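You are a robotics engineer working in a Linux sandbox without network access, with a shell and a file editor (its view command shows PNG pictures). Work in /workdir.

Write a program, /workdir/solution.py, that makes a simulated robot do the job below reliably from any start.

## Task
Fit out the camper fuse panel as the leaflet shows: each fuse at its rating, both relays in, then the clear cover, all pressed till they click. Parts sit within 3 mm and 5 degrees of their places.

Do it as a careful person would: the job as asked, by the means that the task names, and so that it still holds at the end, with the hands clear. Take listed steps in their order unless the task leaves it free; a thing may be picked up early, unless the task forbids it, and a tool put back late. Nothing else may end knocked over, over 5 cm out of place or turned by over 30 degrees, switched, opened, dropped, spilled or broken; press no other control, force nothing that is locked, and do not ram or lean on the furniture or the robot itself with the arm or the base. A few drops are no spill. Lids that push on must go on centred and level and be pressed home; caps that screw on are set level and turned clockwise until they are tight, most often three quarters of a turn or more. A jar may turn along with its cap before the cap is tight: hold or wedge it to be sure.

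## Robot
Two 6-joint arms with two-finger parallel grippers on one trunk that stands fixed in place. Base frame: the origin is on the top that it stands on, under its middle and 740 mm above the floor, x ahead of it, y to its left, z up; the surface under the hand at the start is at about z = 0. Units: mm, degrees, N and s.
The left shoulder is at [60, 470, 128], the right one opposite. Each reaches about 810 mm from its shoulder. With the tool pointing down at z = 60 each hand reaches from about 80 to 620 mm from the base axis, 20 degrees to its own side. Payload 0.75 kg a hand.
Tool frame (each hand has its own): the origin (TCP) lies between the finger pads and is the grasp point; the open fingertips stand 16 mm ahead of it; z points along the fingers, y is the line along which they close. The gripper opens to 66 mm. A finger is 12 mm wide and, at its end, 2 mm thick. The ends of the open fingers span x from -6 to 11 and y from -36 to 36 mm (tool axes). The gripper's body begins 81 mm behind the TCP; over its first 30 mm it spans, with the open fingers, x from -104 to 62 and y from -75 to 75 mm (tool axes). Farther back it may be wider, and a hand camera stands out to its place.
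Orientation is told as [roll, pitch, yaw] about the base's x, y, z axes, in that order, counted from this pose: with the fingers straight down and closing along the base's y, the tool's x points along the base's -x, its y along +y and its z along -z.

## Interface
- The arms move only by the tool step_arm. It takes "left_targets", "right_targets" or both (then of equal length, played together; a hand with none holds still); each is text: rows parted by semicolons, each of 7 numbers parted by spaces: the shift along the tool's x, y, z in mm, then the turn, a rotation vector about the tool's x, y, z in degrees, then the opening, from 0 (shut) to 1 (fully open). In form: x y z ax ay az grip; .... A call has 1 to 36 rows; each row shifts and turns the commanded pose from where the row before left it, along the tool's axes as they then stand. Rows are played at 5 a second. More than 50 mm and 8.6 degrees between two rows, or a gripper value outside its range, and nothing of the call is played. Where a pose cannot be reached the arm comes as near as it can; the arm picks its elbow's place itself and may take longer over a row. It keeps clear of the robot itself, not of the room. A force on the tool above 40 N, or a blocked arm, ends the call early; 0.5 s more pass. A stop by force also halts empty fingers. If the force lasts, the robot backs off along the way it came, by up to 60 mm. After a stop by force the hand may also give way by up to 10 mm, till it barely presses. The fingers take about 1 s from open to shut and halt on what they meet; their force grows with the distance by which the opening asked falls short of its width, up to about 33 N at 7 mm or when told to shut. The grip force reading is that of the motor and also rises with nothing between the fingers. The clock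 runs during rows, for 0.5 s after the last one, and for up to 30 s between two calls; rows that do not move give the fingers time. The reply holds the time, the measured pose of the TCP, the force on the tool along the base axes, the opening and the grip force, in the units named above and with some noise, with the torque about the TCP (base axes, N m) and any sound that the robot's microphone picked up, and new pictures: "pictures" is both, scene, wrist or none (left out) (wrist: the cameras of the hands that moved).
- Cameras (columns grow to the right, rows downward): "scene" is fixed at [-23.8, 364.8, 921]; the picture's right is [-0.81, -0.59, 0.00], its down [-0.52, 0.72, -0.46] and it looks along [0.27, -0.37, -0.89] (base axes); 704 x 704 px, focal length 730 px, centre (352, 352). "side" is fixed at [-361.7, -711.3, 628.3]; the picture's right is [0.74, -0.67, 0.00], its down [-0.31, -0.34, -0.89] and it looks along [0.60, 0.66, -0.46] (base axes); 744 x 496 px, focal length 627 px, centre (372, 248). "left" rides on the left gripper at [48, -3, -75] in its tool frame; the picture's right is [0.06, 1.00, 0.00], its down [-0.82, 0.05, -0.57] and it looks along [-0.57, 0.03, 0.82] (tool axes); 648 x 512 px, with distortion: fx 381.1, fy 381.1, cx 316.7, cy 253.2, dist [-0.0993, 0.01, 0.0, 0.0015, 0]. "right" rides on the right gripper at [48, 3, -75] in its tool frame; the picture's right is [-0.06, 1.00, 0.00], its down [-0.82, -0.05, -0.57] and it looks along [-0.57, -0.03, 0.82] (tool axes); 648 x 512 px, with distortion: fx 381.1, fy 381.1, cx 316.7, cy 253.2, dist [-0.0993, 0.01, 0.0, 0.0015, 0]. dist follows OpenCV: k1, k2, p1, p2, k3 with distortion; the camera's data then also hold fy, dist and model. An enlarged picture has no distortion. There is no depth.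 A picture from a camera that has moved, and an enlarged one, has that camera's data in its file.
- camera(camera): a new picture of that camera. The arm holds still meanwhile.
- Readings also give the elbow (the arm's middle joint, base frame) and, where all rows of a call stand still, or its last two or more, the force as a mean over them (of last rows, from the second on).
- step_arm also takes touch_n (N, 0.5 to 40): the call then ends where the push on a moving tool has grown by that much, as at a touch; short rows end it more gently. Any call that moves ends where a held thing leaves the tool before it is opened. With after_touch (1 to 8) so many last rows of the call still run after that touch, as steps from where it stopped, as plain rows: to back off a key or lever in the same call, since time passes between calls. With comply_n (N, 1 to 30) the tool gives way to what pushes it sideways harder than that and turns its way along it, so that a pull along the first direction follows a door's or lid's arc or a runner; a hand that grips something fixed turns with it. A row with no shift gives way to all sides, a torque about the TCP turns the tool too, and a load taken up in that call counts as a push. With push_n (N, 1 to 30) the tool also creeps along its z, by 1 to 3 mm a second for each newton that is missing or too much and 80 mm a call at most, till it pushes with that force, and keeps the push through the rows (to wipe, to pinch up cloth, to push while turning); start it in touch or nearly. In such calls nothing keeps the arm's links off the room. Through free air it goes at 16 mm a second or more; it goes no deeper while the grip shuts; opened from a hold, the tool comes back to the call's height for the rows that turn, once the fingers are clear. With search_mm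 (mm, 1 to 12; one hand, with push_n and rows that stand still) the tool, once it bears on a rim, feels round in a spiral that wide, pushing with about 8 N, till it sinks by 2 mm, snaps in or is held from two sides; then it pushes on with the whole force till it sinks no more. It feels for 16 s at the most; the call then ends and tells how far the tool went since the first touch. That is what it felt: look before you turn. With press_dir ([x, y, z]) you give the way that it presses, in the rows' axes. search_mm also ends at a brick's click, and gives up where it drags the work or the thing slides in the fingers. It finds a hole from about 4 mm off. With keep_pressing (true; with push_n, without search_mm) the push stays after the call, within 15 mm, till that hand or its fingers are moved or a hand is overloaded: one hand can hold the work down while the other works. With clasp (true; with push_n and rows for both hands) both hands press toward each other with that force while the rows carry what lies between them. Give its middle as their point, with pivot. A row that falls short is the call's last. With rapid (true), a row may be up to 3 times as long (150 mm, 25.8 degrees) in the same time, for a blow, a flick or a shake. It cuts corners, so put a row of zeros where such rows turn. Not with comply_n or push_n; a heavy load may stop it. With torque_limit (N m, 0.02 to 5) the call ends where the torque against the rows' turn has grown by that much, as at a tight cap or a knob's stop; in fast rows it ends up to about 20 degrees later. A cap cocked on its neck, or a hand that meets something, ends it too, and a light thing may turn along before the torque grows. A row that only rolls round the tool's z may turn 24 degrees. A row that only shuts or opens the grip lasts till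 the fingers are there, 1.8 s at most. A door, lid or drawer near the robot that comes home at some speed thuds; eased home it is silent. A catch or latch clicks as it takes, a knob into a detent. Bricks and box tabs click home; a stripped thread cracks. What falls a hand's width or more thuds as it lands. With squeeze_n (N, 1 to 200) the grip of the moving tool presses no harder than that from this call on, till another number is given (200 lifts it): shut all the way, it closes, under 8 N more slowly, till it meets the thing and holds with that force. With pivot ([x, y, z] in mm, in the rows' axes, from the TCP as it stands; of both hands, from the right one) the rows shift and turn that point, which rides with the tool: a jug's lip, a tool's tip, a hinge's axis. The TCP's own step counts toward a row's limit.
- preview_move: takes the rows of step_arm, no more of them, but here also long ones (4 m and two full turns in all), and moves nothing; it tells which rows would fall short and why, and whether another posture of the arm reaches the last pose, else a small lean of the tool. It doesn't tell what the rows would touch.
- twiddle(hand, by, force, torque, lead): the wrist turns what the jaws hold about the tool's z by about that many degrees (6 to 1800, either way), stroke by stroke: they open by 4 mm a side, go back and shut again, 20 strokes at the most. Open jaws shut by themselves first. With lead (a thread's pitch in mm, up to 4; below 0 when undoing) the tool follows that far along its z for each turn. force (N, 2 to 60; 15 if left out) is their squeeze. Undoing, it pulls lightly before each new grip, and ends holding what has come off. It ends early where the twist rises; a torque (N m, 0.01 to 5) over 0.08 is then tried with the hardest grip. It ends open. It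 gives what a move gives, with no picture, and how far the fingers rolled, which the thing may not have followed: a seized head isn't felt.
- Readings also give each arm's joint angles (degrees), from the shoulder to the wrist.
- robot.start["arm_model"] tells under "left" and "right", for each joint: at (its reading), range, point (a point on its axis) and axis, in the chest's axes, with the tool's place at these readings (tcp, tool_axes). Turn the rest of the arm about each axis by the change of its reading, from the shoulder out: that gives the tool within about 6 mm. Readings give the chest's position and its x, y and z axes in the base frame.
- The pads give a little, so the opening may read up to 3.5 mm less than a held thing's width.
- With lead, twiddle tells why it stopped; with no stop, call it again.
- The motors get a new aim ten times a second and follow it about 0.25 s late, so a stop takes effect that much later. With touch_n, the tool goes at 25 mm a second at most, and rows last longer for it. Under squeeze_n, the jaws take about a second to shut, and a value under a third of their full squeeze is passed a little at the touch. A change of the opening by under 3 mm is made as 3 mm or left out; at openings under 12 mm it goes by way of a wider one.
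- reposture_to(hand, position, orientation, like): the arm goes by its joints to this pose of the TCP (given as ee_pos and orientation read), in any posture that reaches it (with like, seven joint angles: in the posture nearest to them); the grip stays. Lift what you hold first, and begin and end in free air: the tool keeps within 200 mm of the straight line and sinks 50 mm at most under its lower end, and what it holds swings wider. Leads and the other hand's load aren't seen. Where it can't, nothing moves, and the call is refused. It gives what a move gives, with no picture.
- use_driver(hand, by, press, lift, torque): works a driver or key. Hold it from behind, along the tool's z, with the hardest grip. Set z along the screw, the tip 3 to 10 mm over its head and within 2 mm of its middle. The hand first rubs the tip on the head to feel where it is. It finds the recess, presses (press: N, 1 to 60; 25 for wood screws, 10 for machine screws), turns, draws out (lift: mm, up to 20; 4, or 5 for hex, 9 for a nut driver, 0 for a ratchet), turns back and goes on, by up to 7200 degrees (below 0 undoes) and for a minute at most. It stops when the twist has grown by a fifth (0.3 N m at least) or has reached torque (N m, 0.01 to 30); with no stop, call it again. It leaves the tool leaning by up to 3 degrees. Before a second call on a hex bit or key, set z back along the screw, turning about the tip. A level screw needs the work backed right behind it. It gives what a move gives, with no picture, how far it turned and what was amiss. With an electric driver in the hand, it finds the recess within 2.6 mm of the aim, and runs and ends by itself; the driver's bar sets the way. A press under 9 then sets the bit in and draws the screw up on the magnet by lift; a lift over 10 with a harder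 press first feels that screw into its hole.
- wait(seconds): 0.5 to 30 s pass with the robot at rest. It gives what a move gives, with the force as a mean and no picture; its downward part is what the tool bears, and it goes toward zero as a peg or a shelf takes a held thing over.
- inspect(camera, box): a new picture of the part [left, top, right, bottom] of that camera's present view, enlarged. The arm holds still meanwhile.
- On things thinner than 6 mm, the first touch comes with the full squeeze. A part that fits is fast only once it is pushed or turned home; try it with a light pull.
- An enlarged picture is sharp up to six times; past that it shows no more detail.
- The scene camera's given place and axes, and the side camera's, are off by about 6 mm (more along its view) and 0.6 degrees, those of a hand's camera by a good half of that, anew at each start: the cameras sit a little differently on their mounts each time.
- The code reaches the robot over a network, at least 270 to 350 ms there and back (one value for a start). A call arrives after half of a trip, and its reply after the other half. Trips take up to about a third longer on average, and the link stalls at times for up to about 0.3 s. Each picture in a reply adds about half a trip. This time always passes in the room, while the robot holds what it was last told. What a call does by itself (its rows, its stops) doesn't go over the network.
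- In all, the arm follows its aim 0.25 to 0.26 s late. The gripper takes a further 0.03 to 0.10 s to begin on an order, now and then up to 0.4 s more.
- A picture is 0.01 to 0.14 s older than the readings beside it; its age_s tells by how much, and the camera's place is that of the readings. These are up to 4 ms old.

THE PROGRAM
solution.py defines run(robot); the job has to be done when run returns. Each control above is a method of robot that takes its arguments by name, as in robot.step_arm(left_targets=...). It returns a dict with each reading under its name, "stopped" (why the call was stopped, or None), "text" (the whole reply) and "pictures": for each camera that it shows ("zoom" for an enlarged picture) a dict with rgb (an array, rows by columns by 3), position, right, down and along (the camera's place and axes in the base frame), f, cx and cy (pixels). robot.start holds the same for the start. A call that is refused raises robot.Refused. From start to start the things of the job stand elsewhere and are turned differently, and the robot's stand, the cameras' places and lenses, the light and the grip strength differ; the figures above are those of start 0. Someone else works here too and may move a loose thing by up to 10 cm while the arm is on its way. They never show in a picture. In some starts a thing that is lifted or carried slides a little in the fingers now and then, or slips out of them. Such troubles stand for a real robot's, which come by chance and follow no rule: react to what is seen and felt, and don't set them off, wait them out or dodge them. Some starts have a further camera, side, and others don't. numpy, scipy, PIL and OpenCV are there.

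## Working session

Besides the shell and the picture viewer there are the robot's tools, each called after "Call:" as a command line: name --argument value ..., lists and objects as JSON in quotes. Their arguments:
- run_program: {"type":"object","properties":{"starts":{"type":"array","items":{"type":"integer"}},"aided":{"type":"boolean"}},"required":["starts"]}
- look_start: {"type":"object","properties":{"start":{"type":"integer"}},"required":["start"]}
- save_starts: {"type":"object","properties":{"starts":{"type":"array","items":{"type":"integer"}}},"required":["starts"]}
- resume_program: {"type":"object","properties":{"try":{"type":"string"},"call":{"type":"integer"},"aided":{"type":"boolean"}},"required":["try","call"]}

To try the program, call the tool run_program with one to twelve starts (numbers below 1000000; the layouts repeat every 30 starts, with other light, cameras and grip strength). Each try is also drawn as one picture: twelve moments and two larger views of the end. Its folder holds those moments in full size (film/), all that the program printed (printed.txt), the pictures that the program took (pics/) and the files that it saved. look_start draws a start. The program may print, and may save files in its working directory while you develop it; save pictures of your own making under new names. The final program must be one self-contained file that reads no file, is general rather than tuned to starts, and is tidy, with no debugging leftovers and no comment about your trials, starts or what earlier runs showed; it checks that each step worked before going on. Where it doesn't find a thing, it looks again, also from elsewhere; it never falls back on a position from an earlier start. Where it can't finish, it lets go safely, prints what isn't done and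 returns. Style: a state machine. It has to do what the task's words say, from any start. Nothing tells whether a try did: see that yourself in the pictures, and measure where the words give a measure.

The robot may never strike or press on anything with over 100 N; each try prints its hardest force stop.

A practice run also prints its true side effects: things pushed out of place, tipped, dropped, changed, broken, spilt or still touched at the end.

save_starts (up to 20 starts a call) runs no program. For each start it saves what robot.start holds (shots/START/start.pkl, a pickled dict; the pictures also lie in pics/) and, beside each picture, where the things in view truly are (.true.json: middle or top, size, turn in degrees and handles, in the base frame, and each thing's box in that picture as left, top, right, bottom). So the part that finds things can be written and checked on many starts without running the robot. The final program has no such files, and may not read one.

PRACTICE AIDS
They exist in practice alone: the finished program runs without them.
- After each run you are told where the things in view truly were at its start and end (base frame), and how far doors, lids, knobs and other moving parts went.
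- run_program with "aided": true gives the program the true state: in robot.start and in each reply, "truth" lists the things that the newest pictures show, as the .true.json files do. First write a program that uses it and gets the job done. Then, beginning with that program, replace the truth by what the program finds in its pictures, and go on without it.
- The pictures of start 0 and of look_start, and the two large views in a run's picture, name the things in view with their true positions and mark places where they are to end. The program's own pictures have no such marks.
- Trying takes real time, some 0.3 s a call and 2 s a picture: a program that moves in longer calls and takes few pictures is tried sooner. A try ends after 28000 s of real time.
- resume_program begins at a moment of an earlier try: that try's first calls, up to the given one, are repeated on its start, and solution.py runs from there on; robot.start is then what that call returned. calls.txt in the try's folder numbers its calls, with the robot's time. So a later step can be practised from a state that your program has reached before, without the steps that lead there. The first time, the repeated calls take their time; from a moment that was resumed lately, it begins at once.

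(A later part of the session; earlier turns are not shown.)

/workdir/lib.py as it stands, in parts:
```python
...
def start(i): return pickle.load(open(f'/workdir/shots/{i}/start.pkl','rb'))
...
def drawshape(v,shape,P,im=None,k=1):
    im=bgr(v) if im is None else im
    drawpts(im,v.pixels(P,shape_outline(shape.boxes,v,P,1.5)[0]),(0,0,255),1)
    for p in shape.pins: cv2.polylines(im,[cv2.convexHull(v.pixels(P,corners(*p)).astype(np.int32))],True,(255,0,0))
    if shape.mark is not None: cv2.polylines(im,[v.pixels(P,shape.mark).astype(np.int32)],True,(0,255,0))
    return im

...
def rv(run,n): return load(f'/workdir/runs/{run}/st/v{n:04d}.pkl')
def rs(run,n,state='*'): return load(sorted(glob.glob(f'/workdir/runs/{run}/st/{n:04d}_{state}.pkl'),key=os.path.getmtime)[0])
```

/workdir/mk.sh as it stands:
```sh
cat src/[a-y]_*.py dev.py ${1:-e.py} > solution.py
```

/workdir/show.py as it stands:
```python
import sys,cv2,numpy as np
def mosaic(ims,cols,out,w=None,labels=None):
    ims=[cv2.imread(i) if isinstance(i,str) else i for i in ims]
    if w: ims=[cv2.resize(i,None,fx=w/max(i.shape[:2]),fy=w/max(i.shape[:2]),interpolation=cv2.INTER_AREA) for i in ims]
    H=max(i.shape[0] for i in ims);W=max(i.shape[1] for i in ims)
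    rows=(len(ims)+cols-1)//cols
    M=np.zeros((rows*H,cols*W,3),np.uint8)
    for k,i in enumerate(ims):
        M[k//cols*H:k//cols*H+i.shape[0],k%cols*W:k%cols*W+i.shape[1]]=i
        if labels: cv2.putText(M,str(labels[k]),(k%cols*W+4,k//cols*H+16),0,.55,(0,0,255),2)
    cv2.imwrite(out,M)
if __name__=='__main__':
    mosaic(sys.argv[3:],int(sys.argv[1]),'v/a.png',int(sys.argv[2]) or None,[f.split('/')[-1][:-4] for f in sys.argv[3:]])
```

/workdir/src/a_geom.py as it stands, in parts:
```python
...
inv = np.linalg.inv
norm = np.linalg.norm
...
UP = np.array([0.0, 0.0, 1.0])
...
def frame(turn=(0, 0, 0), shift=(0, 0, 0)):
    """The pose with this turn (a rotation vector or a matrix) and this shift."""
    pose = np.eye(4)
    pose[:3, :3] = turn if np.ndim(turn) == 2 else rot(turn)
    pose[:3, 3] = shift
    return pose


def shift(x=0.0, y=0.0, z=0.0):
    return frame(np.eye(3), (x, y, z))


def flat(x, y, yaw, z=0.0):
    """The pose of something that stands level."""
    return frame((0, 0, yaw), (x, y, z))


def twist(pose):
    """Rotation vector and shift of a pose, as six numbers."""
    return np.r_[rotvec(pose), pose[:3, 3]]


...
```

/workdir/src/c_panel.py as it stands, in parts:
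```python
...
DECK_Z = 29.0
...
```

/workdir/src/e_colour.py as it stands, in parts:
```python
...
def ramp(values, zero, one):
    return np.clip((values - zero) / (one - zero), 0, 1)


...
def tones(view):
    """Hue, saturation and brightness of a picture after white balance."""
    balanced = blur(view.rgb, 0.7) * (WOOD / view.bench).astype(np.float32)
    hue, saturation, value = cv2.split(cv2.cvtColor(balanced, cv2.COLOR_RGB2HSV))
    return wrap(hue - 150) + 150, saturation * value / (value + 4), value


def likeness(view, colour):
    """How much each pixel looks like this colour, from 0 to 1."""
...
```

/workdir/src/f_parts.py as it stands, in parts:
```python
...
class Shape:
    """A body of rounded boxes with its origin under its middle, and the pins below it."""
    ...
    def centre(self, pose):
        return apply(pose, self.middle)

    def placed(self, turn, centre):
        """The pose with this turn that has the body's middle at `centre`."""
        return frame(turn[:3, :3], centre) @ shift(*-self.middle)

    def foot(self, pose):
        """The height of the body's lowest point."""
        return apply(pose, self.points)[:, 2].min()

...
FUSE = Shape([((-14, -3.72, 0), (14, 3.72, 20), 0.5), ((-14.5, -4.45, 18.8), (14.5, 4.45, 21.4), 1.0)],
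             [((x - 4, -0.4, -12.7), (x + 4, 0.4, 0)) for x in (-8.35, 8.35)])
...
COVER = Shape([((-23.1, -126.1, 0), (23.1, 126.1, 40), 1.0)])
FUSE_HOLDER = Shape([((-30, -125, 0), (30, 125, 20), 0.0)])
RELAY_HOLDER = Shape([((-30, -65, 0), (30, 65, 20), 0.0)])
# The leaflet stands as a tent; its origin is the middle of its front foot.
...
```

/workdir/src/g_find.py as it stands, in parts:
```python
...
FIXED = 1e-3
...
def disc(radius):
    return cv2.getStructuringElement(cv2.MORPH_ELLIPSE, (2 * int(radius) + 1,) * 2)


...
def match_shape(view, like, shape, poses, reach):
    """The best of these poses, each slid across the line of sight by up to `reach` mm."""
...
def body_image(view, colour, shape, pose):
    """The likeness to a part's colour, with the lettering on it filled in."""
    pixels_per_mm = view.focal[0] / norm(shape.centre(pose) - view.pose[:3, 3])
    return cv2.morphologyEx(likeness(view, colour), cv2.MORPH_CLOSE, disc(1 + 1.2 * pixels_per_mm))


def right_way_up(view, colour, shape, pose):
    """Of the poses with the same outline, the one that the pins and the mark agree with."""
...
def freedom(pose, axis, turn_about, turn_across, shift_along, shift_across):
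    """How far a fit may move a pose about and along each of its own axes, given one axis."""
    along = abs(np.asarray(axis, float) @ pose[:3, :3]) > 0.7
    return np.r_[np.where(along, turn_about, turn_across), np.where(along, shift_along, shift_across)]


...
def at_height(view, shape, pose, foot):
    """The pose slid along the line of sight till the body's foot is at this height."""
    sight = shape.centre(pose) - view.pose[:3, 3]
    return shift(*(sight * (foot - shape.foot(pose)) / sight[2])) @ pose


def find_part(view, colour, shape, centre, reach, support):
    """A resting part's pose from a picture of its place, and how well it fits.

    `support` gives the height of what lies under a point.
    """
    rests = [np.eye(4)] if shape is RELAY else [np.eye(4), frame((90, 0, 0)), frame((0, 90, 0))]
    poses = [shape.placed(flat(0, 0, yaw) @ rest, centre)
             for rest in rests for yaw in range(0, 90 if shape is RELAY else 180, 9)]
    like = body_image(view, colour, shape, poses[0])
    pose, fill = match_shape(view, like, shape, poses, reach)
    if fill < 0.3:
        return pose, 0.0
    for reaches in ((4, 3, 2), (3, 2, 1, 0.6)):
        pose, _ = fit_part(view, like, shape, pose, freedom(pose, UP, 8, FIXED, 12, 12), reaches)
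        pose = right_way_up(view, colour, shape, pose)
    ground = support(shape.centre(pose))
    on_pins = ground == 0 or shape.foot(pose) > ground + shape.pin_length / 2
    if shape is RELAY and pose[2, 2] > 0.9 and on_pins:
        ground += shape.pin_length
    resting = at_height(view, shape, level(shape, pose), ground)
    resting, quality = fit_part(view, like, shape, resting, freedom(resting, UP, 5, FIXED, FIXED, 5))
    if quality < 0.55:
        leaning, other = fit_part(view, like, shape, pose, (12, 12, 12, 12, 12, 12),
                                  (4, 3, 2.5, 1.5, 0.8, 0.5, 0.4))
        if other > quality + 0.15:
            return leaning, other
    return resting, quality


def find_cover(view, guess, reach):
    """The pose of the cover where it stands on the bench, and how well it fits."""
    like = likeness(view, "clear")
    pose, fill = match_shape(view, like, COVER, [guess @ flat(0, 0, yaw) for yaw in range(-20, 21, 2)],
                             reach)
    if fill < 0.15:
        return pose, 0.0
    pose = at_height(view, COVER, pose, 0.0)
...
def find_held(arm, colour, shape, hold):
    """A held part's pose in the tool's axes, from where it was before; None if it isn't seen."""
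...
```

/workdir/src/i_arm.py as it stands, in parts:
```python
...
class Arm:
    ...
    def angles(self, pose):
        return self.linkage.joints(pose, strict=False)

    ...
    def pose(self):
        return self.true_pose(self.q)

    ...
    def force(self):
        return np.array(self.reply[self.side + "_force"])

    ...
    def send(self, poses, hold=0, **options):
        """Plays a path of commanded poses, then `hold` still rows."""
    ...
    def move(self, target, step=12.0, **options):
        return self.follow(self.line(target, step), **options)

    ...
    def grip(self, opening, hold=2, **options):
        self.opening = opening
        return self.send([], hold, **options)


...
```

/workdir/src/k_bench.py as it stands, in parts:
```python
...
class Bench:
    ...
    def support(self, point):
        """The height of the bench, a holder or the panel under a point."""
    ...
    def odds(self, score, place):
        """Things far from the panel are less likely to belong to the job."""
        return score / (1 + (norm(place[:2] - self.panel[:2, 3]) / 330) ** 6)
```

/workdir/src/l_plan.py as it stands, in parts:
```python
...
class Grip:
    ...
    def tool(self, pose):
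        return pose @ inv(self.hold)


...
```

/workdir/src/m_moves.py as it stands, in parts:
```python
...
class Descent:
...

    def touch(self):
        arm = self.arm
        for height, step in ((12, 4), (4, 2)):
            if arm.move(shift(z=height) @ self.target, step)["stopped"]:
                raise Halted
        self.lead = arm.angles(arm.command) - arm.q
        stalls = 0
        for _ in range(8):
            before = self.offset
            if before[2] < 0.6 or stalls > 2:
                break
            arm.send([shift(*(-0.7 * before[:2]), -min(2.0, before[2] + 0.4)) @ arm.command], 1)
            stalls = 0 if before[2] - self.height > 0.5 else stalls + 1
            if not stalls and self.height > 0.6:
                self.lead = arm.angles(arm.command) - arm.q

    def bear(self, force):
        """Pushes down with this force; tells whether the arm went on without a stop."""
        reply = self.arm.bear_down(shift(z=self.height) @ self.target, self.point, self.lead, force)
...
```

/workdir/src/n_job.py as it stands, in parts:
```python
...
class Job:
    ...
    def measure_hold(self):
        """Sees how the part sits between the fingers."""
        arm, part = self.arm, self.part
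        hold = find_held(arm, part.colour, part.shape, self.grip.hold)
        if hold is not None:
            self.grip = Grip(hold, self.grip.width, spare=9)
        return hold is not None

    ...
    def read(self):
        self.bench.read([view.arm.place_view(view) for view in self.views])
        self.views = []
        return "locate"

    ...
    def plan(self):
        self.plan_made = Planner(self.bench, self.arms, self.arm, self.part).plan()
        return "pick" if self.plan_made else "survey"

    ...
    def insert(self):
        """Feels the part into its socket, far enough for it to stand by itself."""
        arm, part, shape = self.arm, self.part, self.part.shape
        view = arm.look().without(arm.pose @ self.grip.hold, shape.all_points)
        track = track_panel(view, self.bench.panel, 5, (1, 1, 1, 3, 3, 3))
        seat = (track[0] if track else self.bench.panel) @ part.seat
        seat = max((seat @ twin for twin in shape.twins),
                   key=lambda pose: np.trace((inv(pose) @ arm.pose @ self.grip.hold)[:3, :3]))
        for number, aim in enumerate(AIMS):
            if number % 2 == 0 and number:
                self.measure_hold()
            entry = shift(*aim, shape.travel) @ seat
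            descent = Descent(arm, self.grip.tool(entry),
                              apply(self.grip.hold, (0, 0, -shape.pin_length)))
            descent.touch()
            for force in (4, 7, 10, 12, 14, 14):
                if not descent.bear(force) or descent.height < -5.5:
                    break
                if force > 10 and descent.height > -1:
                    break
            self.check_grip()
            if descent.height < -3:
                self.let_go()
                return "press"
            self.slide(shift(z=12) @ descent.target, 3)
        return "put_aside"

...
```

View /workdir/v/a.png

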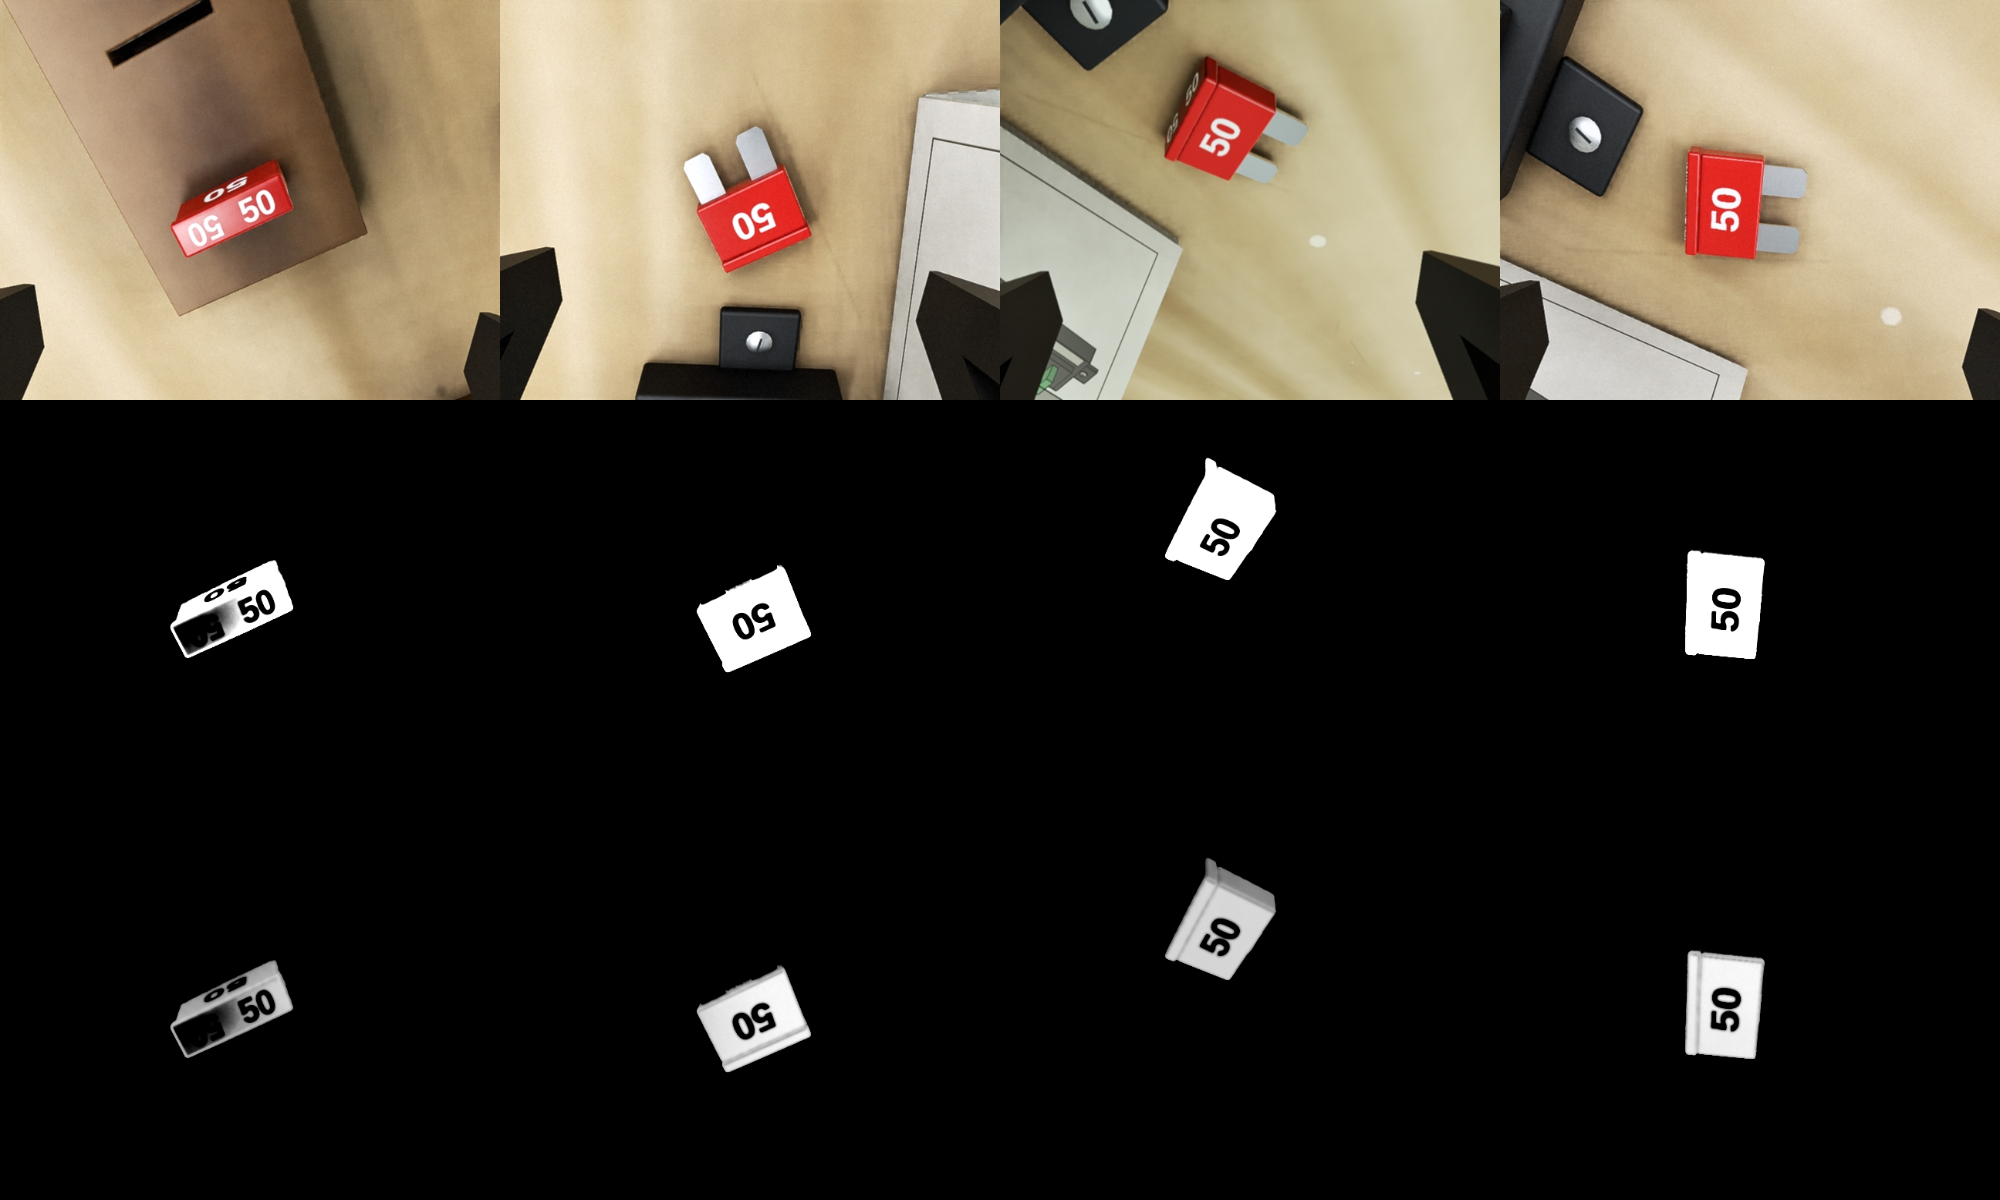

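```bash
cd /workdir; python3 - <<'E'
import re
def sub(f,a,b):
    s=open(f).read(); assert s.count(a)==1,(f,a,s.count(a)); open(f,'w').write(s.replace(a,b))
sub('src/g_find.py','''    """The likeness to a part's colour, with the lettering on it filled in."""
    pixels_per_mm = view.focal[0] / norm(shape.centre(pose) - view.pose[:3, 3])
    return cv2.morphologyEx(likeness(view, colour), cv2.MORPH_CLOSE, disc(1 + 1.2 * pixels_per_mm))
''','''    """The likeness to a part's colour, less its faint glow on other things, lettering filled in."""
    like = likeness(view, colour)
    if shape is FUSE and (like > 0.9).any():
        _, saturation, value = tones(view)
        chroma = saturation * value
        usual = np.percentile(chroma[like > 0.9], 80)
        like *= ramp(chroma, 0.18 * usual, 0.5 * usual)
    pixels_per_mm = view.focal[0] / norm(shape.centre(pose) - view.pose[:3, 3])
    return cv2.morphologyEx(like, cv2.MORPH_CLOSE, disc(1 + 1.2 * pixels_per_mm))
''')
sub('src/g_find.py','''    if quality < 0.55:
        leaning, other = fit_part(view, like, shape, pose, (12, 12, 12, 12, 12, 12),
                                  (4, 3, 2.5, 1.5, 0.8, 0.5, 0.4))
        if other > quality + 0.15:
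            return leaning, other
    return resting, quality
''','''    if quality < 0.5:
        leaning = pose
        for reaches in ((4, 3, 2.5, 1.5), (1.5, 0.8, 0.5, 0.4)):
            leaning = at_height(view, shape, leaning, np.clip(shape.foot(leaning), ground, ground + 9))
            leaning, other = fit_part(view, like, shape, leaning, (12, 12, 12, 1, 1, 1), reaches)
        if other > max(0.65, quality + 0.3):
            return leaning, other
    return resting, max(quality, fill - 0.3)
''')
E
cat > t20.py <<'E'
from lib import *
R='016_start15'
ims=[]
job,_=rs(R,236,'plan')
for n,c in((236,(340,160,23)),(257,(332,145,30)),(278,(332,148,30)),(299,(332,142,30)),(76,(190,45,30))):
    v=rv(R,n); p,q=find_part(v,'red',FUSE,np.array(c,float),28,job.bench.support); print(n,q,FUSE.centre(p),p[2,:3]); ims.append(drawshape(v,FUSE,p))
class A:
    def __init__(s,n): s.v=rv(R,n); s.pose=s.v.tool
    def look(s,*a): return s.v
job,_=rs(R,83,'carry'); h=job.grip.hold; h0=job.plan_made.grip.hold
for n in(82,84,86,108,134,155,176,197,225):
    a=A(n); fp=fit_part
    def mf(*x,**k):
        r=fp(*x,**k); print('   q %.2f'%r[1],end=''); return r
    fit_part=mf; h=find_held(a,'red',FUSE,h); fit_part=fp; print(n,twist(inv(h0)@h)); 
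    if n in (86,134,225): ims.append(drawshape(a.v,FUSE,a.v.tool@h))
mosaic(ims,4,'v/a.png',480)
E
python3 t20.py
```

```text
236 0.5669704861111111 [340.67 149.53  14.5 ] [-1. -0. -0.]
257 0.49038461538461536 [341.84 141.9    4.45] [0. 1. 0.]
278 0.4217248769906851 [338.75 141.71  14.5 ] [-1. -0.  0.]
299 0.49038461538461536 [341.72 142.08   4.45] [0. 1. 0.]
76 0.7311827956989247 [185.96  49.04  30.7 ] [0. 0. 1.]
82 [ 0.87  0.61  0.01 -0.03 -1.71  0.39]
84 [ 0.59  0.36 -0.01  0.12 -1.99 -0.1 ]
86 [ 1.04  0.45 -0.09  0.06 -1.72  0.3 ]
108 [ 0.98  0.64 -0.09  0.   -1.63  0.59]
134 [ 5.96  1.92 -0.52 -0.18 -0.05  2.36]
155 [ 7.19  1.84 -0.37 -0.19  0.19  2.66]
176 [ 9.35  1.88 -0.15 -0.19  0.54  2.86]
197 [24.35  1.38  1.09 -0.13  2.96  5.14]
225 [48.57  1.23  0.4  -0.06  5.29  9.05]
```

View /workdir/v/a.png

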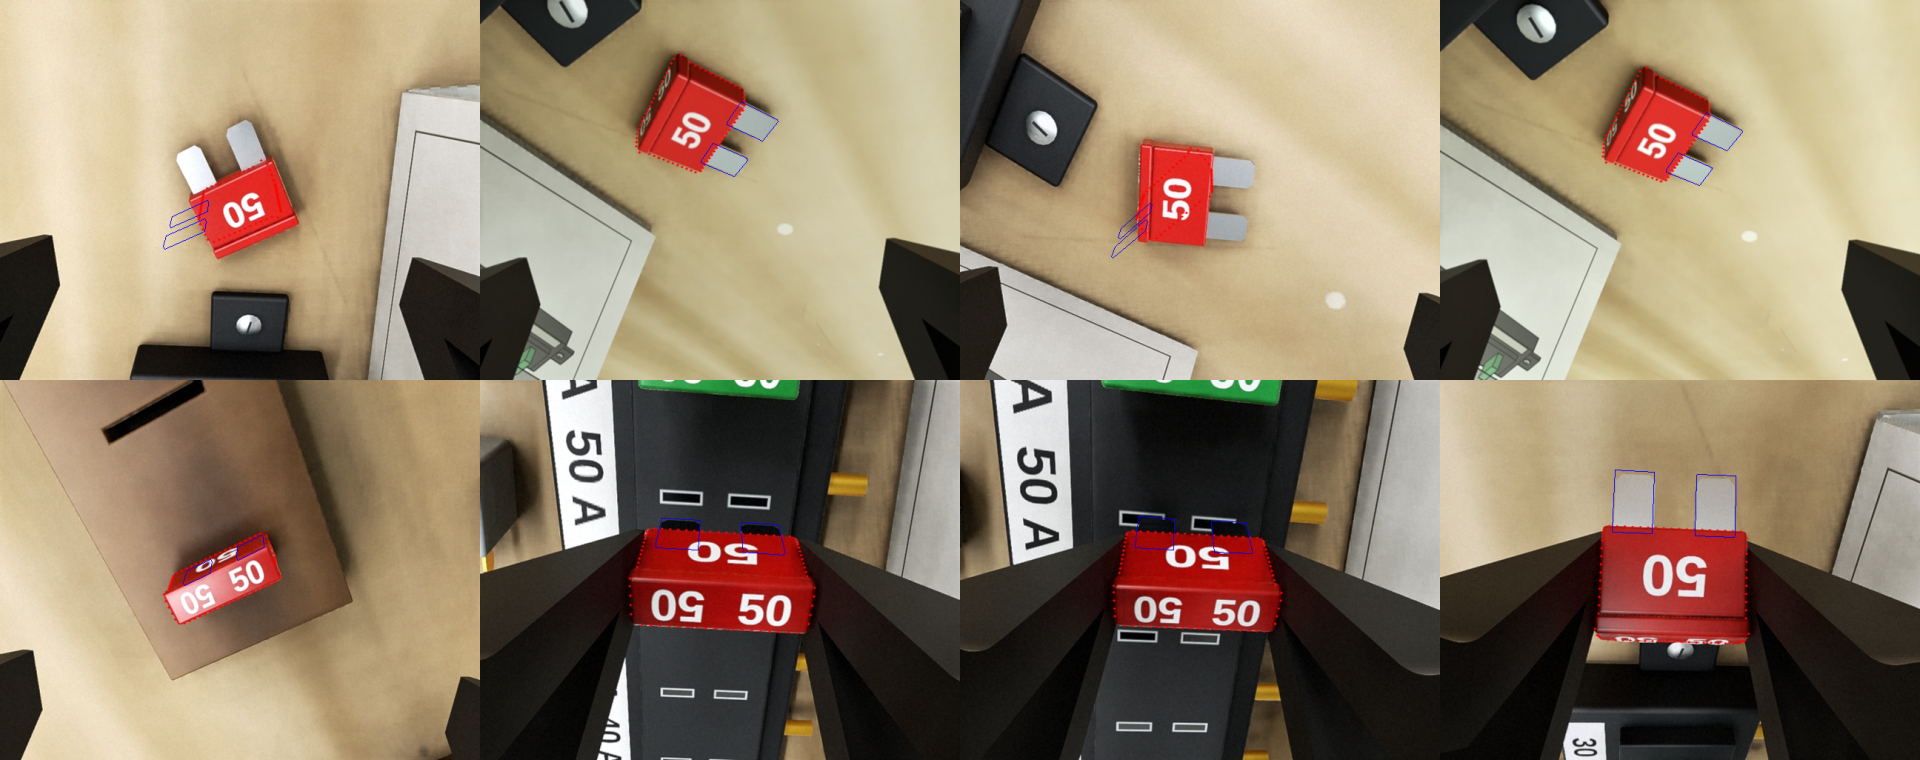

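```bash
cd /workdir; cat > ed.py <<'E'
import re
def sub(f,a,b):
    f='src/'+f if not f.endswith('dev.py') else f
    s=open(f).read(); assert s.count(a)==1,(f,a[:60],s.count(a)); open(f,'w').write(s.replace(a,b))
def setdef(f,name,new):
    """replace a def (function or method) by name"""
    f='src/'+f; s=open(f).read()
    m=list(re.finditer(r'^( *)def '+name+r'\(',s,re.M)); assert len(m)==1,(name,len(m)); m=m[0]
    ind=m.group(1); rest=s[m.end():]
    e=re.search(r'\n+(?= {0,%d}[^ \n])'%len(ind),rest)
    end=m.end()+(e.start() if e else len(rest.rstrip('\n')))
    open(f,'w').write(s[:m.start()]+new.strip('\n')+s[end:])
E
python3 - <<'E'
from ed import *
setdef('g_find.py','find_part','''
def find_part(view, colour, shape, centre, reach, support):
    """A resting part's pose from a picture of its place, and how well it fits.

    `support` gives the height of what lies under a point.
    """
    rests = [np.eye(4), frame((90, 0, 0))] + [frame((0, 90, 0))] * (shape is FUSE)
    turns = [[flat(0, 0, yaw) @ rest for yaw in range(0, 180, 9)] for rest in rests]
    like = body_image(view, colour, shape, shape.placed(np.eye(4), centre))
    pose, fill = match_shape(view, like, shape, [shape.placed(turn, centre) for turn in
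                                                 turns[0] + turns[1]], reach)
    if fill < 0.25:
        return pose, 0.0
    guesses = []
    for group, foot in itertools.product(turns, (0, shape.pin_length, HOLDER_Z, DECK_Z, DECK_Z + 6)):
        poses = [at_height(view, shape, shape.placed(turn, shape.centre(pose)), foot) for turn in group]
        guess, fill = match_shape(view, like, shape, poses, 6)
        over = foot - support(shape.centre(guess))
        if over == 0 or (group is turns[0] and (0 < over <= shape.pin_length or foot == HOLDER_Z)):
            guesses.append((fill, foot, guess))
    found = []
    for fill, foot, guess in sorted(guesses, key=lambda item: -item[0])[:3]:
        guess, _ = fit_part(view, like, shape, guess, freedom(guess, UP, 8, FIXED, 1, 8), (4, 3, 2, 1))
        guess = at_height(view, shape, right_way_up(view, colour, shape, guess), foot)
        guess, quality = fit_part(view, like, shape, guess, freedom(guess, UP, 5, FIXED, 0.3, 5))
        found.append(((fill + quality) / 2, quality, guess))
    score, quality, pose = max(found, key=lambda item: item[0], default=(0.0, 0.0, pose))
    if quality < 0.5:
        leaning, ground = pose, support(shape.centre(pose))
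        for reaches in ((4, 3, 2.5, 1.5), (1.5, 0.8, 0.5, 0.4)):
            leaning = at_height(view, shape, leaning, np.clip(shape.foot(leaning), ground, ground + 9))
            leaning, other = fit_part(view, like, shape, leaning, (12, 12, 12, 1, 1, 1), reaches)
        if other > max(0.65, quality + 0.3):
            return leaning, other
    return pose, score
''')
sub('f_parts.py','FUSE_HOLDER = Shape([((-30, -125, 0), (30, 125, 20), 0.0)])\nRELAY_HOLDER = Shape([((-30, -65, 0), (30, 65, 20), 0.0)])','HOLDER_Z = 20.0\nFUSE_HOLDER = Shape([((-30, -125, 0), (30, 125, HOLDER_Z), 0.0)])\nRELAY_HOLDER = Shape([((-30, -65, 0), (30, 65, HOLDER_Z), 0.0)])')
E
sed -i 's/^class A:/import sys; mosaic(ims,5,"v\/a.png",400); sys.exit()\nclass A:/' t20.py; time python3 t20.py; cat t15.py | head -50
```

```text
236 0.7326291076138489 [342.5  143.44   3.9 ] [-0. -1.  0.]
257 0.657712547963829 [342.55 143.44   2.25] [ 0. -1.  0.]
278 0.8043059621570444 [342.35 143.32   5.52] [ 0. -1.  0.]
299 0.6340631550390263 [342.37 143.48   2.5 ] [ 0. -1.  0.]
76 0.6625635481909339 [186.26  49.38  32.1 ] [ 0. -0.  1.]
from lib import *
ims=[]
for r in R15:
    V=cviews(r); T=state(r)[1]['T']; pan=state(r)[1]['panel']; print(r)
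    def tr(n): return [(t['centre'],t['yaw']) for t in T if n in t['name']]
    vs=[v for v in V if v.tag in('high','cal')]
    s,L=spot_area(bench_map([v for v in vs if v.tag=='high'],'white',0),np.array([0,-215]),np.array([30,215]),range(-30,31,3)); print(' leaf',round(s,2),(L@shift(96.5))[:2,3],yaw_of(L)-90,tr('leaflet'))
    for tag in('relayz',):
      for v,t in zip([v for v in V if v.tag==tag],tr('cube')):
        t0=time.time(); P,q=find_part(v,'grey',RELAY,np.array(t[0])+[6,-8,0],25,lambda p:20*(t[0][2]>20)); c=apply(P,[0,0,7])
        print(' ',tag,round(q,2),c-t[0],'up',P[2,:3],round(wrap(np.degrees(np.arctan2(P[1,2],P[0,2]))-t[1],90),1))
    for v,n in zip([v for v in V if v.tag=='fuse'],('yellow','green')):
      for n in (n,'orange') if n=='green' else (n,'blue'):
        t=tr(n)[0]; P,q=find_part(v,n,FUSE,np.array(t[0])+[6,-8,6],25,lambda p:20); c=apply(P,[0,0,4.4])
        print(' ',n,round(q,2),c-t[0],'up',P[2,:3],round(wrap(yaw_of(P)-t[1]-90,180),1))
    for v in [v for v in V if v.tag=='cover']:
        t=tr('cover')[0]; P0=flat(t[0][0]+6,t[0][1]-6,t[1]+90+3); like=likeness(v,'clear')
        P,f=match_shape(v,like,COVER,[P0@flat(0,0,y) for y in range(-10,11,2)],30); P=at_height(v,COVER,P,0)
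        P,q=fit_part(v,like,COVER,P,freedom(P,UP,5,.05,.1,8),(6,4,2.5,1.5,1)); print('  cover',round(f,2),round(q,2),P[:3,3]-t[0]+[0,0,20],round(wrap(yaw_of(P)-t[1]-90,180),1)); ims.append(drawshape(v,COVER,P))
mosaic(ims,4,'v/a.png',480)
real	0m3.400s
user	0m3.358s
sys	0m0.236s
```

```bash
cd /workdir; python3 - <<'E'
from ed import *
sub('g_find.py','freedom(guess, UP, 5, FIXED, 0.3, 5))','freedom(guess, UP, 5, FIXED, FIXED, 5))')
setdef('m_moves.py','touch','''
    def touch(self):
        """Lowers the point till it is at its place, or something stops it."""
        arm = self.arm
        if arm.move(shift(z=11) @ self.target, 4)["stopped"]:
            raise Halted
        self.lead, unloaded = arm.angles(arm.command) - arm.q, arm.force[2]
        stalls = 0
        for _ in range(12):
            before = self.offset
            if before[2] < 0.6 or stalls > 2 or (stalls and arm.force[2] > unloaded + 9):
                break
            step = min(4.0 if before[2] > 7 else 2.0, before[2] + 0.4)
            arm.send([shift(*(-0.7 * before[:2]), -step) @ arm.command], 1)
            stalls = 0 if before[2] - self.height > 0.5 else stalls + 1
            if before[2] - self.height > 0.6 * step and self.height > 0.6:
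                self.lead = arm.angles(arm.command) - arm.q
''')
sub('n_job.py','''            if number % 2 == 0 and number:
                self.measure_hold()''','''            if number:
                self.measure_hold()''')
sub('k_bench.py','''        """Things far from the panel are less likely to belong to the job."""
        return score / (1 + (norm(place[:2] - self.panel[:2, 3]) / 330) ** 6)''','''        """Things on a holder are likely to belong to the job, those far from the panel less so."""
        held = self.support(place) == HOLDER_Z
        return score * (1 + held) / (1 + (norm(place[:2] - self.panel[:2, 3]) / 330) ** 6)''')
sub('n_job.py','''        return "pick" if self.plan_made else "survey"''','''        return "pick" if self.plan_made else "survey" if self.visits["survey"] < 2 else "finish"''')
E
sh mk.sh
```

```text
(no output)
```

Call:
run_program --starts '[15,2]' --aided true

```text
start 15: the program ran to its end; ended at 559 s after 299 calls; force stops 0; side effects: none; picture: runs/017_start15/film.png
truly, at the start (base frame, mm): blue blade fuse middle [199.0, 241.0, 24.0], turned -93.0 degrees; yellow blade fuse middle [196.0, 202.0, 24.0], turned -93.0 degrees; orange blade fuse middle [192.0, 122.0, 24.0], turned -93.0 degrees; green blade fuse middle [190.0, 82.0, 24.0], turned -93.0 degrees; red blade fuse middle [188.0, 42.0, 24.0], turned -93.0 degrees; cube relay middle [155.0, -101.0, 14.0], turned 162.0 degrees; cube relay middle [276.0, 9.0, 14.0], turned -93.0 degrees; clear fuse cover middle [319.0, -329.0, 20.0], turned 3.0 degrees; leaflet middle [506.0, -26.0, 133.0], turned -84.0 degrees; relay holder middle [225.0, -125.0, 10.0], turned -90.0 degrees; purple blade fuse middle [194.0, 162.0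, 24.0], turned -93.0 degrees; fuse holder middle [193.0, 142.0, 10.0], turned -93.0 degrees
truly, at the end (base frame, mm): blue blade fuse middle [350.0, -40.0, 39.0], turned -90.0 degrees; yellow blade fuse middle [350.0, -9.0, 35.0], turned -90.0 degrees; orange blade fuse middle [194.0, 119.0, 24.0], turned -94.0 degrees; green blade fuse middle [350.0, 53.0, 36.0], turned 90.0 degrees; red blade fuse middle [350.0, 22.0, 35.0], turned 90.0 degrees; cube relay middle [155.0, -101.0, 14.0], turned 162.0 degrees; cube relay middle [276.0, 9.0, 14.0], turned -93.0 degrees; clear fuse cover middle [319.0, -329.0, 20.0], turned 3.0 degrees; safety goggles middle [620.0, -550.0, 37.0], turned -76.0 degrees; purple blade fuse middle [197.0, 159.0, 24.0], turned -94.0 degrees; padlock middle [640.0, 470.0, 8.0], turned -50.0 degrees; fuse holder middle [195.0, 139.0, 10.0], turned -94.0 degrees
    plan left -10 > -10 open 43 cost 5.5 final cpu 0.8
[267] t=502 pick 60 A fuse left
     find_again v269 q=0.93 [-0.    0.    0.25 -2.18 -0.03 14.96]
[269] t=506 locate 60 A fuse left
     find_part v271 q=0.72 [348.18 -34.92  30.7 ] up [-0. -0.  1.] moved [  0.85  -0.01 -14.96]
[271] t=509 plan 60 A fuse left
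     plan left -10 > -10 open 43 cost 0.1 final cpu 0.1
[271] t=509 pick 60 A fuse left
     find_again v273 q=0.91 [-0.    0.    0.34  0.92 -0.07 14.87]
[273] t=512 locate 60 A fuse left
     find_part v275 q=0.71 [348.69 -34.84  30.7 ] up [-0. -0.  1.] moved [  1.43   0.01 -14.87]
[275] t=514 plan 60 A fuse left
     plan left -10 > -10 open 43 cost 0.1 final cpu 0.1
[275] t=514 pick 60 A fuse left
     find_again v277 q=0.87 [-0.    0.    0.42  1.48 -0.18 14.92]
[277] t=518 locate 60 A fuse left
     find_part v279 q=0.72 [348.71 -35.12  30.7 ] up [-0. -0.  1.] moved [  1.5   -0.44 -14.92]
[279] t=520 plan 60 A fuse left
     plan left -10 > -10 open 43 cost 0.1 final cpu 0.1
[279] t=520 pick 60 A fuse left
     find_again v281 q=0.88 [-0.    0.    0.24  1.43 -0.22 15.  ]
[281] t=524 locate 60 A fuse left
     find_part v283 q=0.71 [348.43 -34.94  30.7 ] up [-0. -0.  1.] moved [  1.15  -0.03 -15.  ]
[283] t=526 plan 60 A fuse left
     plan left -10 > -10 open 43 cost 0.1 final cpu 0.1
[283] t=526 pick 60 A fuse left
     find_again v285 q=0.86 [-0.    0.    0.41  1.31 -0.11 15.02]
[285] t=529 locate 60 A fuse left
     find_part v287 q=0.72 [348.46 -35.01  30.7 ] up [-0. -0.  1.] moved [  1.34  -0.17 -15.02]
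[287] t=532 plan 60 A fuse left
     plan left -10 > -10 open 43 cost 0.1 final cpu 0.1
[287] t=532 pick 60 A fuse left
     find_again v289 q=0.85 [-0.    0.    0.34  0.93 -0.26 14.94]
[289] t=535 locate 60 A fuse left
     find_part v291 q=0.72 [348.55 -35.28  30.7 ] up [-0.  0.  1.] moved [  1.03  -0.53 -14.94]
[291] t=538 plan 60 A fuse left
     plan left -10 > -10 open 43 cost 0.1 final cpu 0.1
[291] t=538 pick 60 A fuse left
     find_again v293 q=0.86 [-0.    0.    0.57  1.1  -0.14 15.02]
[293] t=541 locate 60 A fuse left
     find_part v295 q=0.72 [348.18 -34.81  30.7 ] up [-0. -0.  1.] moved [  0.73   0.33 -15.02]
[295] t=544 plan 60 A fuse left
     plan left -10 > -10 open 43 cost 0.1 final cpu 0.1
[295] t=544 pick 60 A fuse left
     find_again v297 q=0.88 [-0.    0.    0.28  0.8  -0.18 15.12]
[297] t=547 finish 60 A fuse left
Not done: 60 A fuse
Not done: 40 A fuse
Not done: first relay
Not done: second relay
Not done: cover

start 2: the program ran to its end; ended at 1144 s after 674 calls; force stops 1, the hardest at 40 N; side effects: none; picture: runs/017_start2/film.png
truly, at the start (base frame, mm): blue blade fuse middle [242.0, 257.0, 24.0], turned -109.0 degrees; yellow blade fuse middle [229.0, 219.0, 24.0], turned -109.0 degrees; orange blade fuse middle [203.0, 143.0, 24.0], turned -109.0 degrees; green blade fuse middle [189.0, 106.0, 24.0], turned -109.0 degrees; red blade fuse middle [176.0, 68.0, 24.0], turned -109.0 degrees; cube relay middle [98.0, -79.0, 14.0], turned 173.0 degrees; cube relay middle [178.0, -279.0, 14.0], turned 57.0 degrees; clear fuse cover middle [364.0, -304.0, 20.0], turned 11.0 degrees; relay holder middle [225.0, -125.0, 10.0], turned -90.0 degrees; purple blade fuse middle [216.0, 181.0, 24.0], turned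 -109.0 degrees; fuse holder middle [209.0, 162.0, 10.0], turned -109.0 degrees; leaflet middle [589.0, -21.0, 133.0], turned -87.0 degrees; padlock middle [640.0, 470.0, 8.0], turned -50.0 degrees
truly, at the end (base frame, mm): blue blade fuse middle [350.0, -40.0, 35.0], turned -90.0 degrees; yellow blade fuse middle [350.0, -9.0, 35.0], turned -90.0 degrees; orange blade fuse middle [350.0, -71.0, 35.0], turned -90.0 degrees; green blade fuse middle [350.0, 53.0, 34.0], turned -90.0 degrees; red blade fuse middle [350.0, 22.0, 35.0], turned -90.0 degrees; cube relay middle [118.0, -24.0, 14.0], turned 174.0 degrees; cube relay middle [178.0, -279.0, 14.0], turned 57.0 degrees; clear fuse cover middle [364.0, -304.0, 20.0], turned 11.0 degrees; safety goggles middle [620.0, -550.0, 37.0], turned -76.0 degrees; purple blade fuse middle [215.0, 181.0, 24.0], turned -109.0 degrees; fuse holder middle [208.0, 162.0, 10.0], turned -109.0 degrees; padlock middle [640.0, 470.0, 8.0], turned -50.0 degrees; relay holder middle [225.0, -125.0, 10.0], turned -90.0 degrees
cate first relay left
     find_part v644 q=0.73 [120.54 -22.17  14.  ] up [ 0. -1.  0.] moved [ 3.04  0.33 -4.  ]
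[644] t=1063 plan first relay left
     plan right 45 > -45 open 42 cost 4.7 ('station', array([140., -80.,  11.]), array([0., 0., 1.])) cpu 1.0
[644] t=1063 pick first relay left
     find_again v648 q=0.00 None
[648] t=1081 locate first relay right
     find_part v650 q=0.58 [119.67 -23.17  14.  ] up [ 0. -1. -0.] moved [-0.87 -0.99 -0.  ]
[650] t=1085 plan first relay right
     plan right 45 > -45 open 42 cost 4.3 ('station', array([140., -80.,  11.]), array([0., 0., 1.])) cpu 1.0
[650] t=1085 pick first relay right
     find_again v652 q=0.00 None
[652] t=1090 locate first relay right
     find_part v654 q=0.61 [120.06 -23.14  14.  ] up [-0. -1. -0.] moved [ 0.39  0.03 -0.  ]
[654] t=1094 plan first relay right
     plan right 45 > -45 open 42 cost 4.3 ('station', array([140., -80.,  11.]), array([0., 0., 1.])) cpu 1.0
[654] t=1094 pick first relay right
     find_again v656 q=0.09 None
[656] t=1099 locate first relay right
     find_part v658 q=0.60 [119.7  -23.09  14.  ] up [-0. -1. -0.] moved [-0.36  0.05  0.  ]
[658] t=1102 plan first relay right
     plan right 45 > -45 open 42 cost 4.3 ('station', array([140., -80.,  11.]), array([0., 0., 1.])) cpu 1.1
[658] t=1102 pick first relay right
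     find_again v660 q=0.00 None
[660] t=1107 locate first relay right
     find_part v662 q=0.49 [120.2  -23.23  14.  ] up [-0. -1. -0.] moved [ 0.5  -0.14 -0.  ]
[662] t=1111 plan first relay right
     plan right 45 > -45 open 42 cost 4.3 ('station', array([140., -80.,  11.]), array([0., 0., 1.])) cpu 1.1
[662] t=1111 pick first relay right
     find_again v664 q=0.00 None
[664] t=1116 locate first relay right
     find_part v666 q=0.60 [119.66 -23.1   14.  ] up [-0. -1. -0.] moved [-0.55  0.13  0.  ]
[666] t=1120 plan first relay right
     plan right 45 > -45 open 42 cost 4.3 ('station', array([140., -80.,  11.]), array([0., 0., 1.])) cpu 1.1
[666] t=1120 pick first relay right
     find_again v668 q=0.08 None
[668] t=1125 locate first relay right
     find_part v670 q=0.57 [119.77 -23.05  14.  ] up [-0. -1. -0.] moved [0.12 0.05 0.  ]
[670] t=1128 plan first relay right
     plan right 45 > -45 open 42 cost 4.3 ('station', array([140., -80.,  11.]), array([0., 0., 1.])) cpu 1.1
[670] t=1128 pick first relay right
     find_again v672 q=0.00 None
[672] t=1133 finish first relay right
Not done: first relay
Not done: second relay
Not done: cover
```

```bash
cd /workdir; sed -n 8,125p runs/017_start15/printed.txt | cut -c1-170
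```

```text
     leaflet [  6.   505.97 -19.91] holders [array([177. , 190. , 147.5]), array([   0. ,  222.5, -120. ])] [('green', array([192.,  85.]), 0), ('red', array([188.,  48.]
[40] t=100 locate 30 A fuse left
     find_part v42 q=0.81 [187.25  87.14  30.7 ] up [0. 0. 1.] moved [-5.25  2.14  0.7 ]
[42] t=116 plan 30 A fuse left
     plan left 0 > 0 open 43 cost 0.0 final cpu 0.1
[42] t=116 pick 30 A fuse left
     find_again v45 q=0.97 [-0.    0.   -0.22 -0.15  0.72  0.24]
     find_held v52 q=0.90 w=27.8 [-0.13  0.46 -0.19  0.15 -1.07  0.02]
[53] t=140 carry 30 A fuse left
     find_held v54 q=0.88 w=27.8 [-0.53  0.49 -0.25 -0.11  0.23  0.47]
     find_held v57 q=0.94 w=27.8 [ 0.45 -1.53  0.65  0.28 -0.07 -0.56]
[57] t=157 insert 30 A fuse left
     panel here v58 (16, array([ 0.01, -0.02,  0.06,  0.39,  0.04, -0.02]))
     touch [ 0.55 -0.38  0.39] F [ 2.8 -3.   3.3] rot [-0.13  0.36  0.03]
       F4 [-0.18 -0.08 -2.11] [ 1.7 -4.8  7.8]
       F7 [-0.22 -0.28 -3.29] [ 2.4 -3.5  9.2]
       F10 [-0.34 -0.2  -6.26] [ 4.7 -7.4 13.1]
[69] t=174 press 30 A fuse left
     touch [-1.03 -0.48 -0.39] F [ 1.8 -1.7  7.9] rot [ 0.17  0.06 -0.  ]
       F8 [-0.02 -0.11 -0.91] [-2.   1.2 11.8]
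       F14 [-0.37  0.   -1.92] [  4.9 -10.5  21.4]
   !! 79 ['heard: snap']
       F18 [-1.82  0.55 -5.2 ] [ 3.4 -7.7 21.4]
[81] t=191 next_part 30 A fuse left
[81] t=191 locate 50 A fuse left
     find_part v83 q=0.72 [185.69  47.26  30.7 ] up [-0. -0.  1.] moved [-1.81 -0.24  0.7 ]
[83] t=194 plan 50 A fuse left
     plan left 0 > 0 open 43 cost 0.0 final cpu 0.1
[83] t=194 pick 50 A fuse left
     find_again v86 q=0.99 [-0.   -0.   -0.07  0.14  1.11  1.19]
     find_held v91 q=0.98 w=27.8 [ 1.05 -0.78  0.32  0.3  -1.53 -1.53]
[92] t=217 carry 50 A fuse left
     find_held v93 q=0.90 w=27.8 [-0.22  0.86 -0.46 -0.15  0.01  0.14]
     find_held v96 q=0.93 w=27.8 [-0.31 -0.76  0.19  0.14  0.36  0.55]
[96] t=234 insert 50 A fuse left
     panel here v97 (14, array([0.01, 0.05, 0.03, 0.19, 0.08, 0.13]))
     touch [ 0.19  0.12 -0.66] F [-4.9  6.8  0.9] rot [ 0.43  0.44 -0.1 ]
       F4 [ 0.02 -0.19 -4.01] [ 2.  -4.9  8.2]
       F7 [-0.01 -0.04 -5.64] [ 2.2 -3.9 10. ]
[106] t=248 press 50 A fuse left
     touch [-0.02  0.08  0.07] F [-4.1  4.3  1.4] rot [0.23 0.39 0.32]
       F8 [ 1.72 -0.5  -1.22] [ 5.4 -8.7 14.2]
       F14 [ 1.52 -0.66 -3.06] [  6.8 -10.3  19.9]
   !! 116 ['heard: snap']
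       F18 [ 0.14 -0.25 -6.86] [ 1.5 -3.1 18. ]
[118] t=265 next_part 50 A fuse left
[118] t=265 locate 20 A fuse left
     find_part v120 q=0.74 [192.25 207.16  30.7 ] up [ 0. -0.  1.] moved [-0.25  2.16  0.7 ]
[120] t=270 plan 20 A fuse left
     plan left 0 > 0 open 43 cost 0.0 final cpu 0.1
[120] t=270 pick 20 A fuse left
     find_again v123 q=0.97 [-0.   -0.   -1.31 -0.53  1.39  1.87]
     find_held v127 q=0.89 w=27.8 [ 0.83 -0.52  0.65  0.22 -1.64 -0.78]
[128] t=290 carry 20 A fuse left
     find_held v129 q=0.96 w=27.8 [-0.19  0.51 -0.57 -0.05  0.12  0.1 ]
     find_held v131 q=0.85 w=27.8 [ 0.    0.63 -0.36 -0.11  0.04  0.23]
[131] t=298 insert 20 A fuse left
     panel here v132 (4, array([ 0.12, -0.18,  0.02,  0.26, -0.63,  0.42]))
     touch [ 0.28 -0.81  5.1 ] F [-3.   5.6  0.2] rot [-0.06  0.08 -0.47]
       F4 [-0.61  1.26  2.58] [-4.6  7.4 -2.3]
       F7 [-0.74  0.81  0.27] [ 5.  -9.2  3.1]
       F10 [-0.57  1.17 -0.  ] [ 4.3 -6.4  6.7]
       F12 [-0.62  1.15 -0.11] [ 0.2 -0.8  6.6]
     find_held v142 q=0.89 w=27.8 [-0.17  0.    0.15 -0.05  0.02  0.02]
     touch [-0.02 -0.07 -3.01] F [ 10.5 -15.5   4.8] rot [-0.3  -0.01 -0.37]
       F4 [-0.11 -0.03 -3.08] [ 1.8 -3.8  3. ]
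       F7 [-0.43  0.08 -5.18] [  8.9 -14.2   6.6]
       F10 [-0.66  0.13 -6.49] [  9.5 -16.9  12.4]
[156] t=333 press 20 A fuse left
     touch [ 0.58 -0.27  2.73] F [ 3.1 -5.  -0.2] rot [-0.27 -0.41  0.05]
       F8 [-0.11  0.28  2.6 ] [ 4.5 -6.9  0.3]
       F14 [-1.37  3.13 -0.65] [-1.7  1.7  2.1]
       F18 [-1.18  4.04 -0.94] [  7.4 -13.   13.5]
       F21 [-1.14  4.27 -1.13] [  8.1 -14.1  16.2]
       F24 [-1.24  4.38 -1.23] [  5.5 -10.   17.9]
       F27 [-1.45  4.45 -1.44] [  8.9 -16.9  20.8]
       F30 [-1.74  4.68 -1.63] [-2.7  2.2 15.3]
[174] t=357 press 20 A fuse left
     touch [-1.14  0.6  -0.78] F [-4.   5.3  1.6] rot [0.81 0.52 0.02]
       F8 [ 0.99 -0.41 -2.03] [  7.7 -12.4  18.1]
       F14 [ 0.39  0.07 -2.64] [  7.3 -12.3  21.7]
   !! 182 ['heard: snap']
       F18 [-0.73  0.73 -6.52] [  7.2 -12.4  22.6]
[184] t=372 next_part 20 A fuse left
[184] t=372 locate 60 A fuse left
     find_part v186 q=0.95 [194.63 247.5   30.23] up [-0.07 -0.07  1.  ] moved [-5.37  0.    0.23]
[186] t=377 plan 60 A fuse left
     plan left -7 > -10 open 43 cost 0.1 final cpu 0.1
[186] t=377 pick 60 A fuse left
     find_again v188 q=0.50 [-0.   -0.   -0.4  -1.29 -1.   -5.7 ]
     find_held v195 q=0.99 w=28.2 [ 3.68 -3.44 -0.46  0.69  3.06  5.59]
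[196] t=397 carry 60 A fuse left
     find_held v197 q=1.00 w=28.2 [-0.1  -0.14  0.14  0.06 -0.03 -0.18]
     find_held v199 q=0.98 w=28.2 [ 1.06  0.42 -0.06 -0.2   0.32  0.34]
[199] t=405 insert 60 A fuse left
     panel here v200 (2, array([ 0.11, -0.37,  0.02,  0.18, -0.63,  0.46]))
     touch [-0.41  0.74 -1.04] F [  7.  -12.8   4. ] rot [0.41 0.09 0.01]
       F4 [-0.68  0.48 -7.04] [  8.7 -16.9   9.3]
[207] t=417 press 60 A fuse left
     touch [-0.18 -0.41  0.98] F [  7.9 -12.2   2.5] rot [-0.89 -0.25 -0.29]
       F8 [-1.19  5.01  1.55] [-9.7 15.9 -3.3]
       F14 [-1.52  5.48 -0.15] [-2.8  4.5  5.6]
       F18 [-1.51  6.15 -0.93] [ 3.9 -6.6 15.1]
       F21 [-1.35  6.49 -1.64] [ 5.  -6.2 16.9]
       F24 [-1.17  6.57 -1.9 ] [  7.3 -10.2  22.1]
       F27 [-1.19  6.68 -2.1 ] [ 2.2 -4.1 22.5]
       F30 [-1.48  7.21 -2.19] [-3.1  3.8 18.9]
[227] t=445 press 60 A fuse left
     touch [-0.25  0.74 -0.64] F [ 10.7 -16.4   1.4] rot [-0.5   0.06 -0.33]
       F8 [-0.44  1.93 -0.8 ] [ 5.  -7.7  3.7]
       F14 [-0.45  2.24 -1.05] [ 10.9 -17.8  11.8]
       F18 [-0.44  2.75 -1.19] [ 10.2 -16.8  13.7]
       F21 [-1.13  3.61 -1.32] [ 4.6 -7.5 13.2]
       F24 [-1.23  3.81 -1.52] [ 12.2 -20.9  18.9]
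       F27 [-1.53  4.61 -1.81] [ 12.6 -21.2  21. ]
       F30 [-1.6   4.7  -1.89] [  4.2 -10.1  18.3]
[245] t=470 locate 60 A fuse left
     find_part v247 q=0.72 [348.27 -34.99  30.7 ] up [-0. -0.  1.] moved [  1.22  -0.96 -15.27]
```

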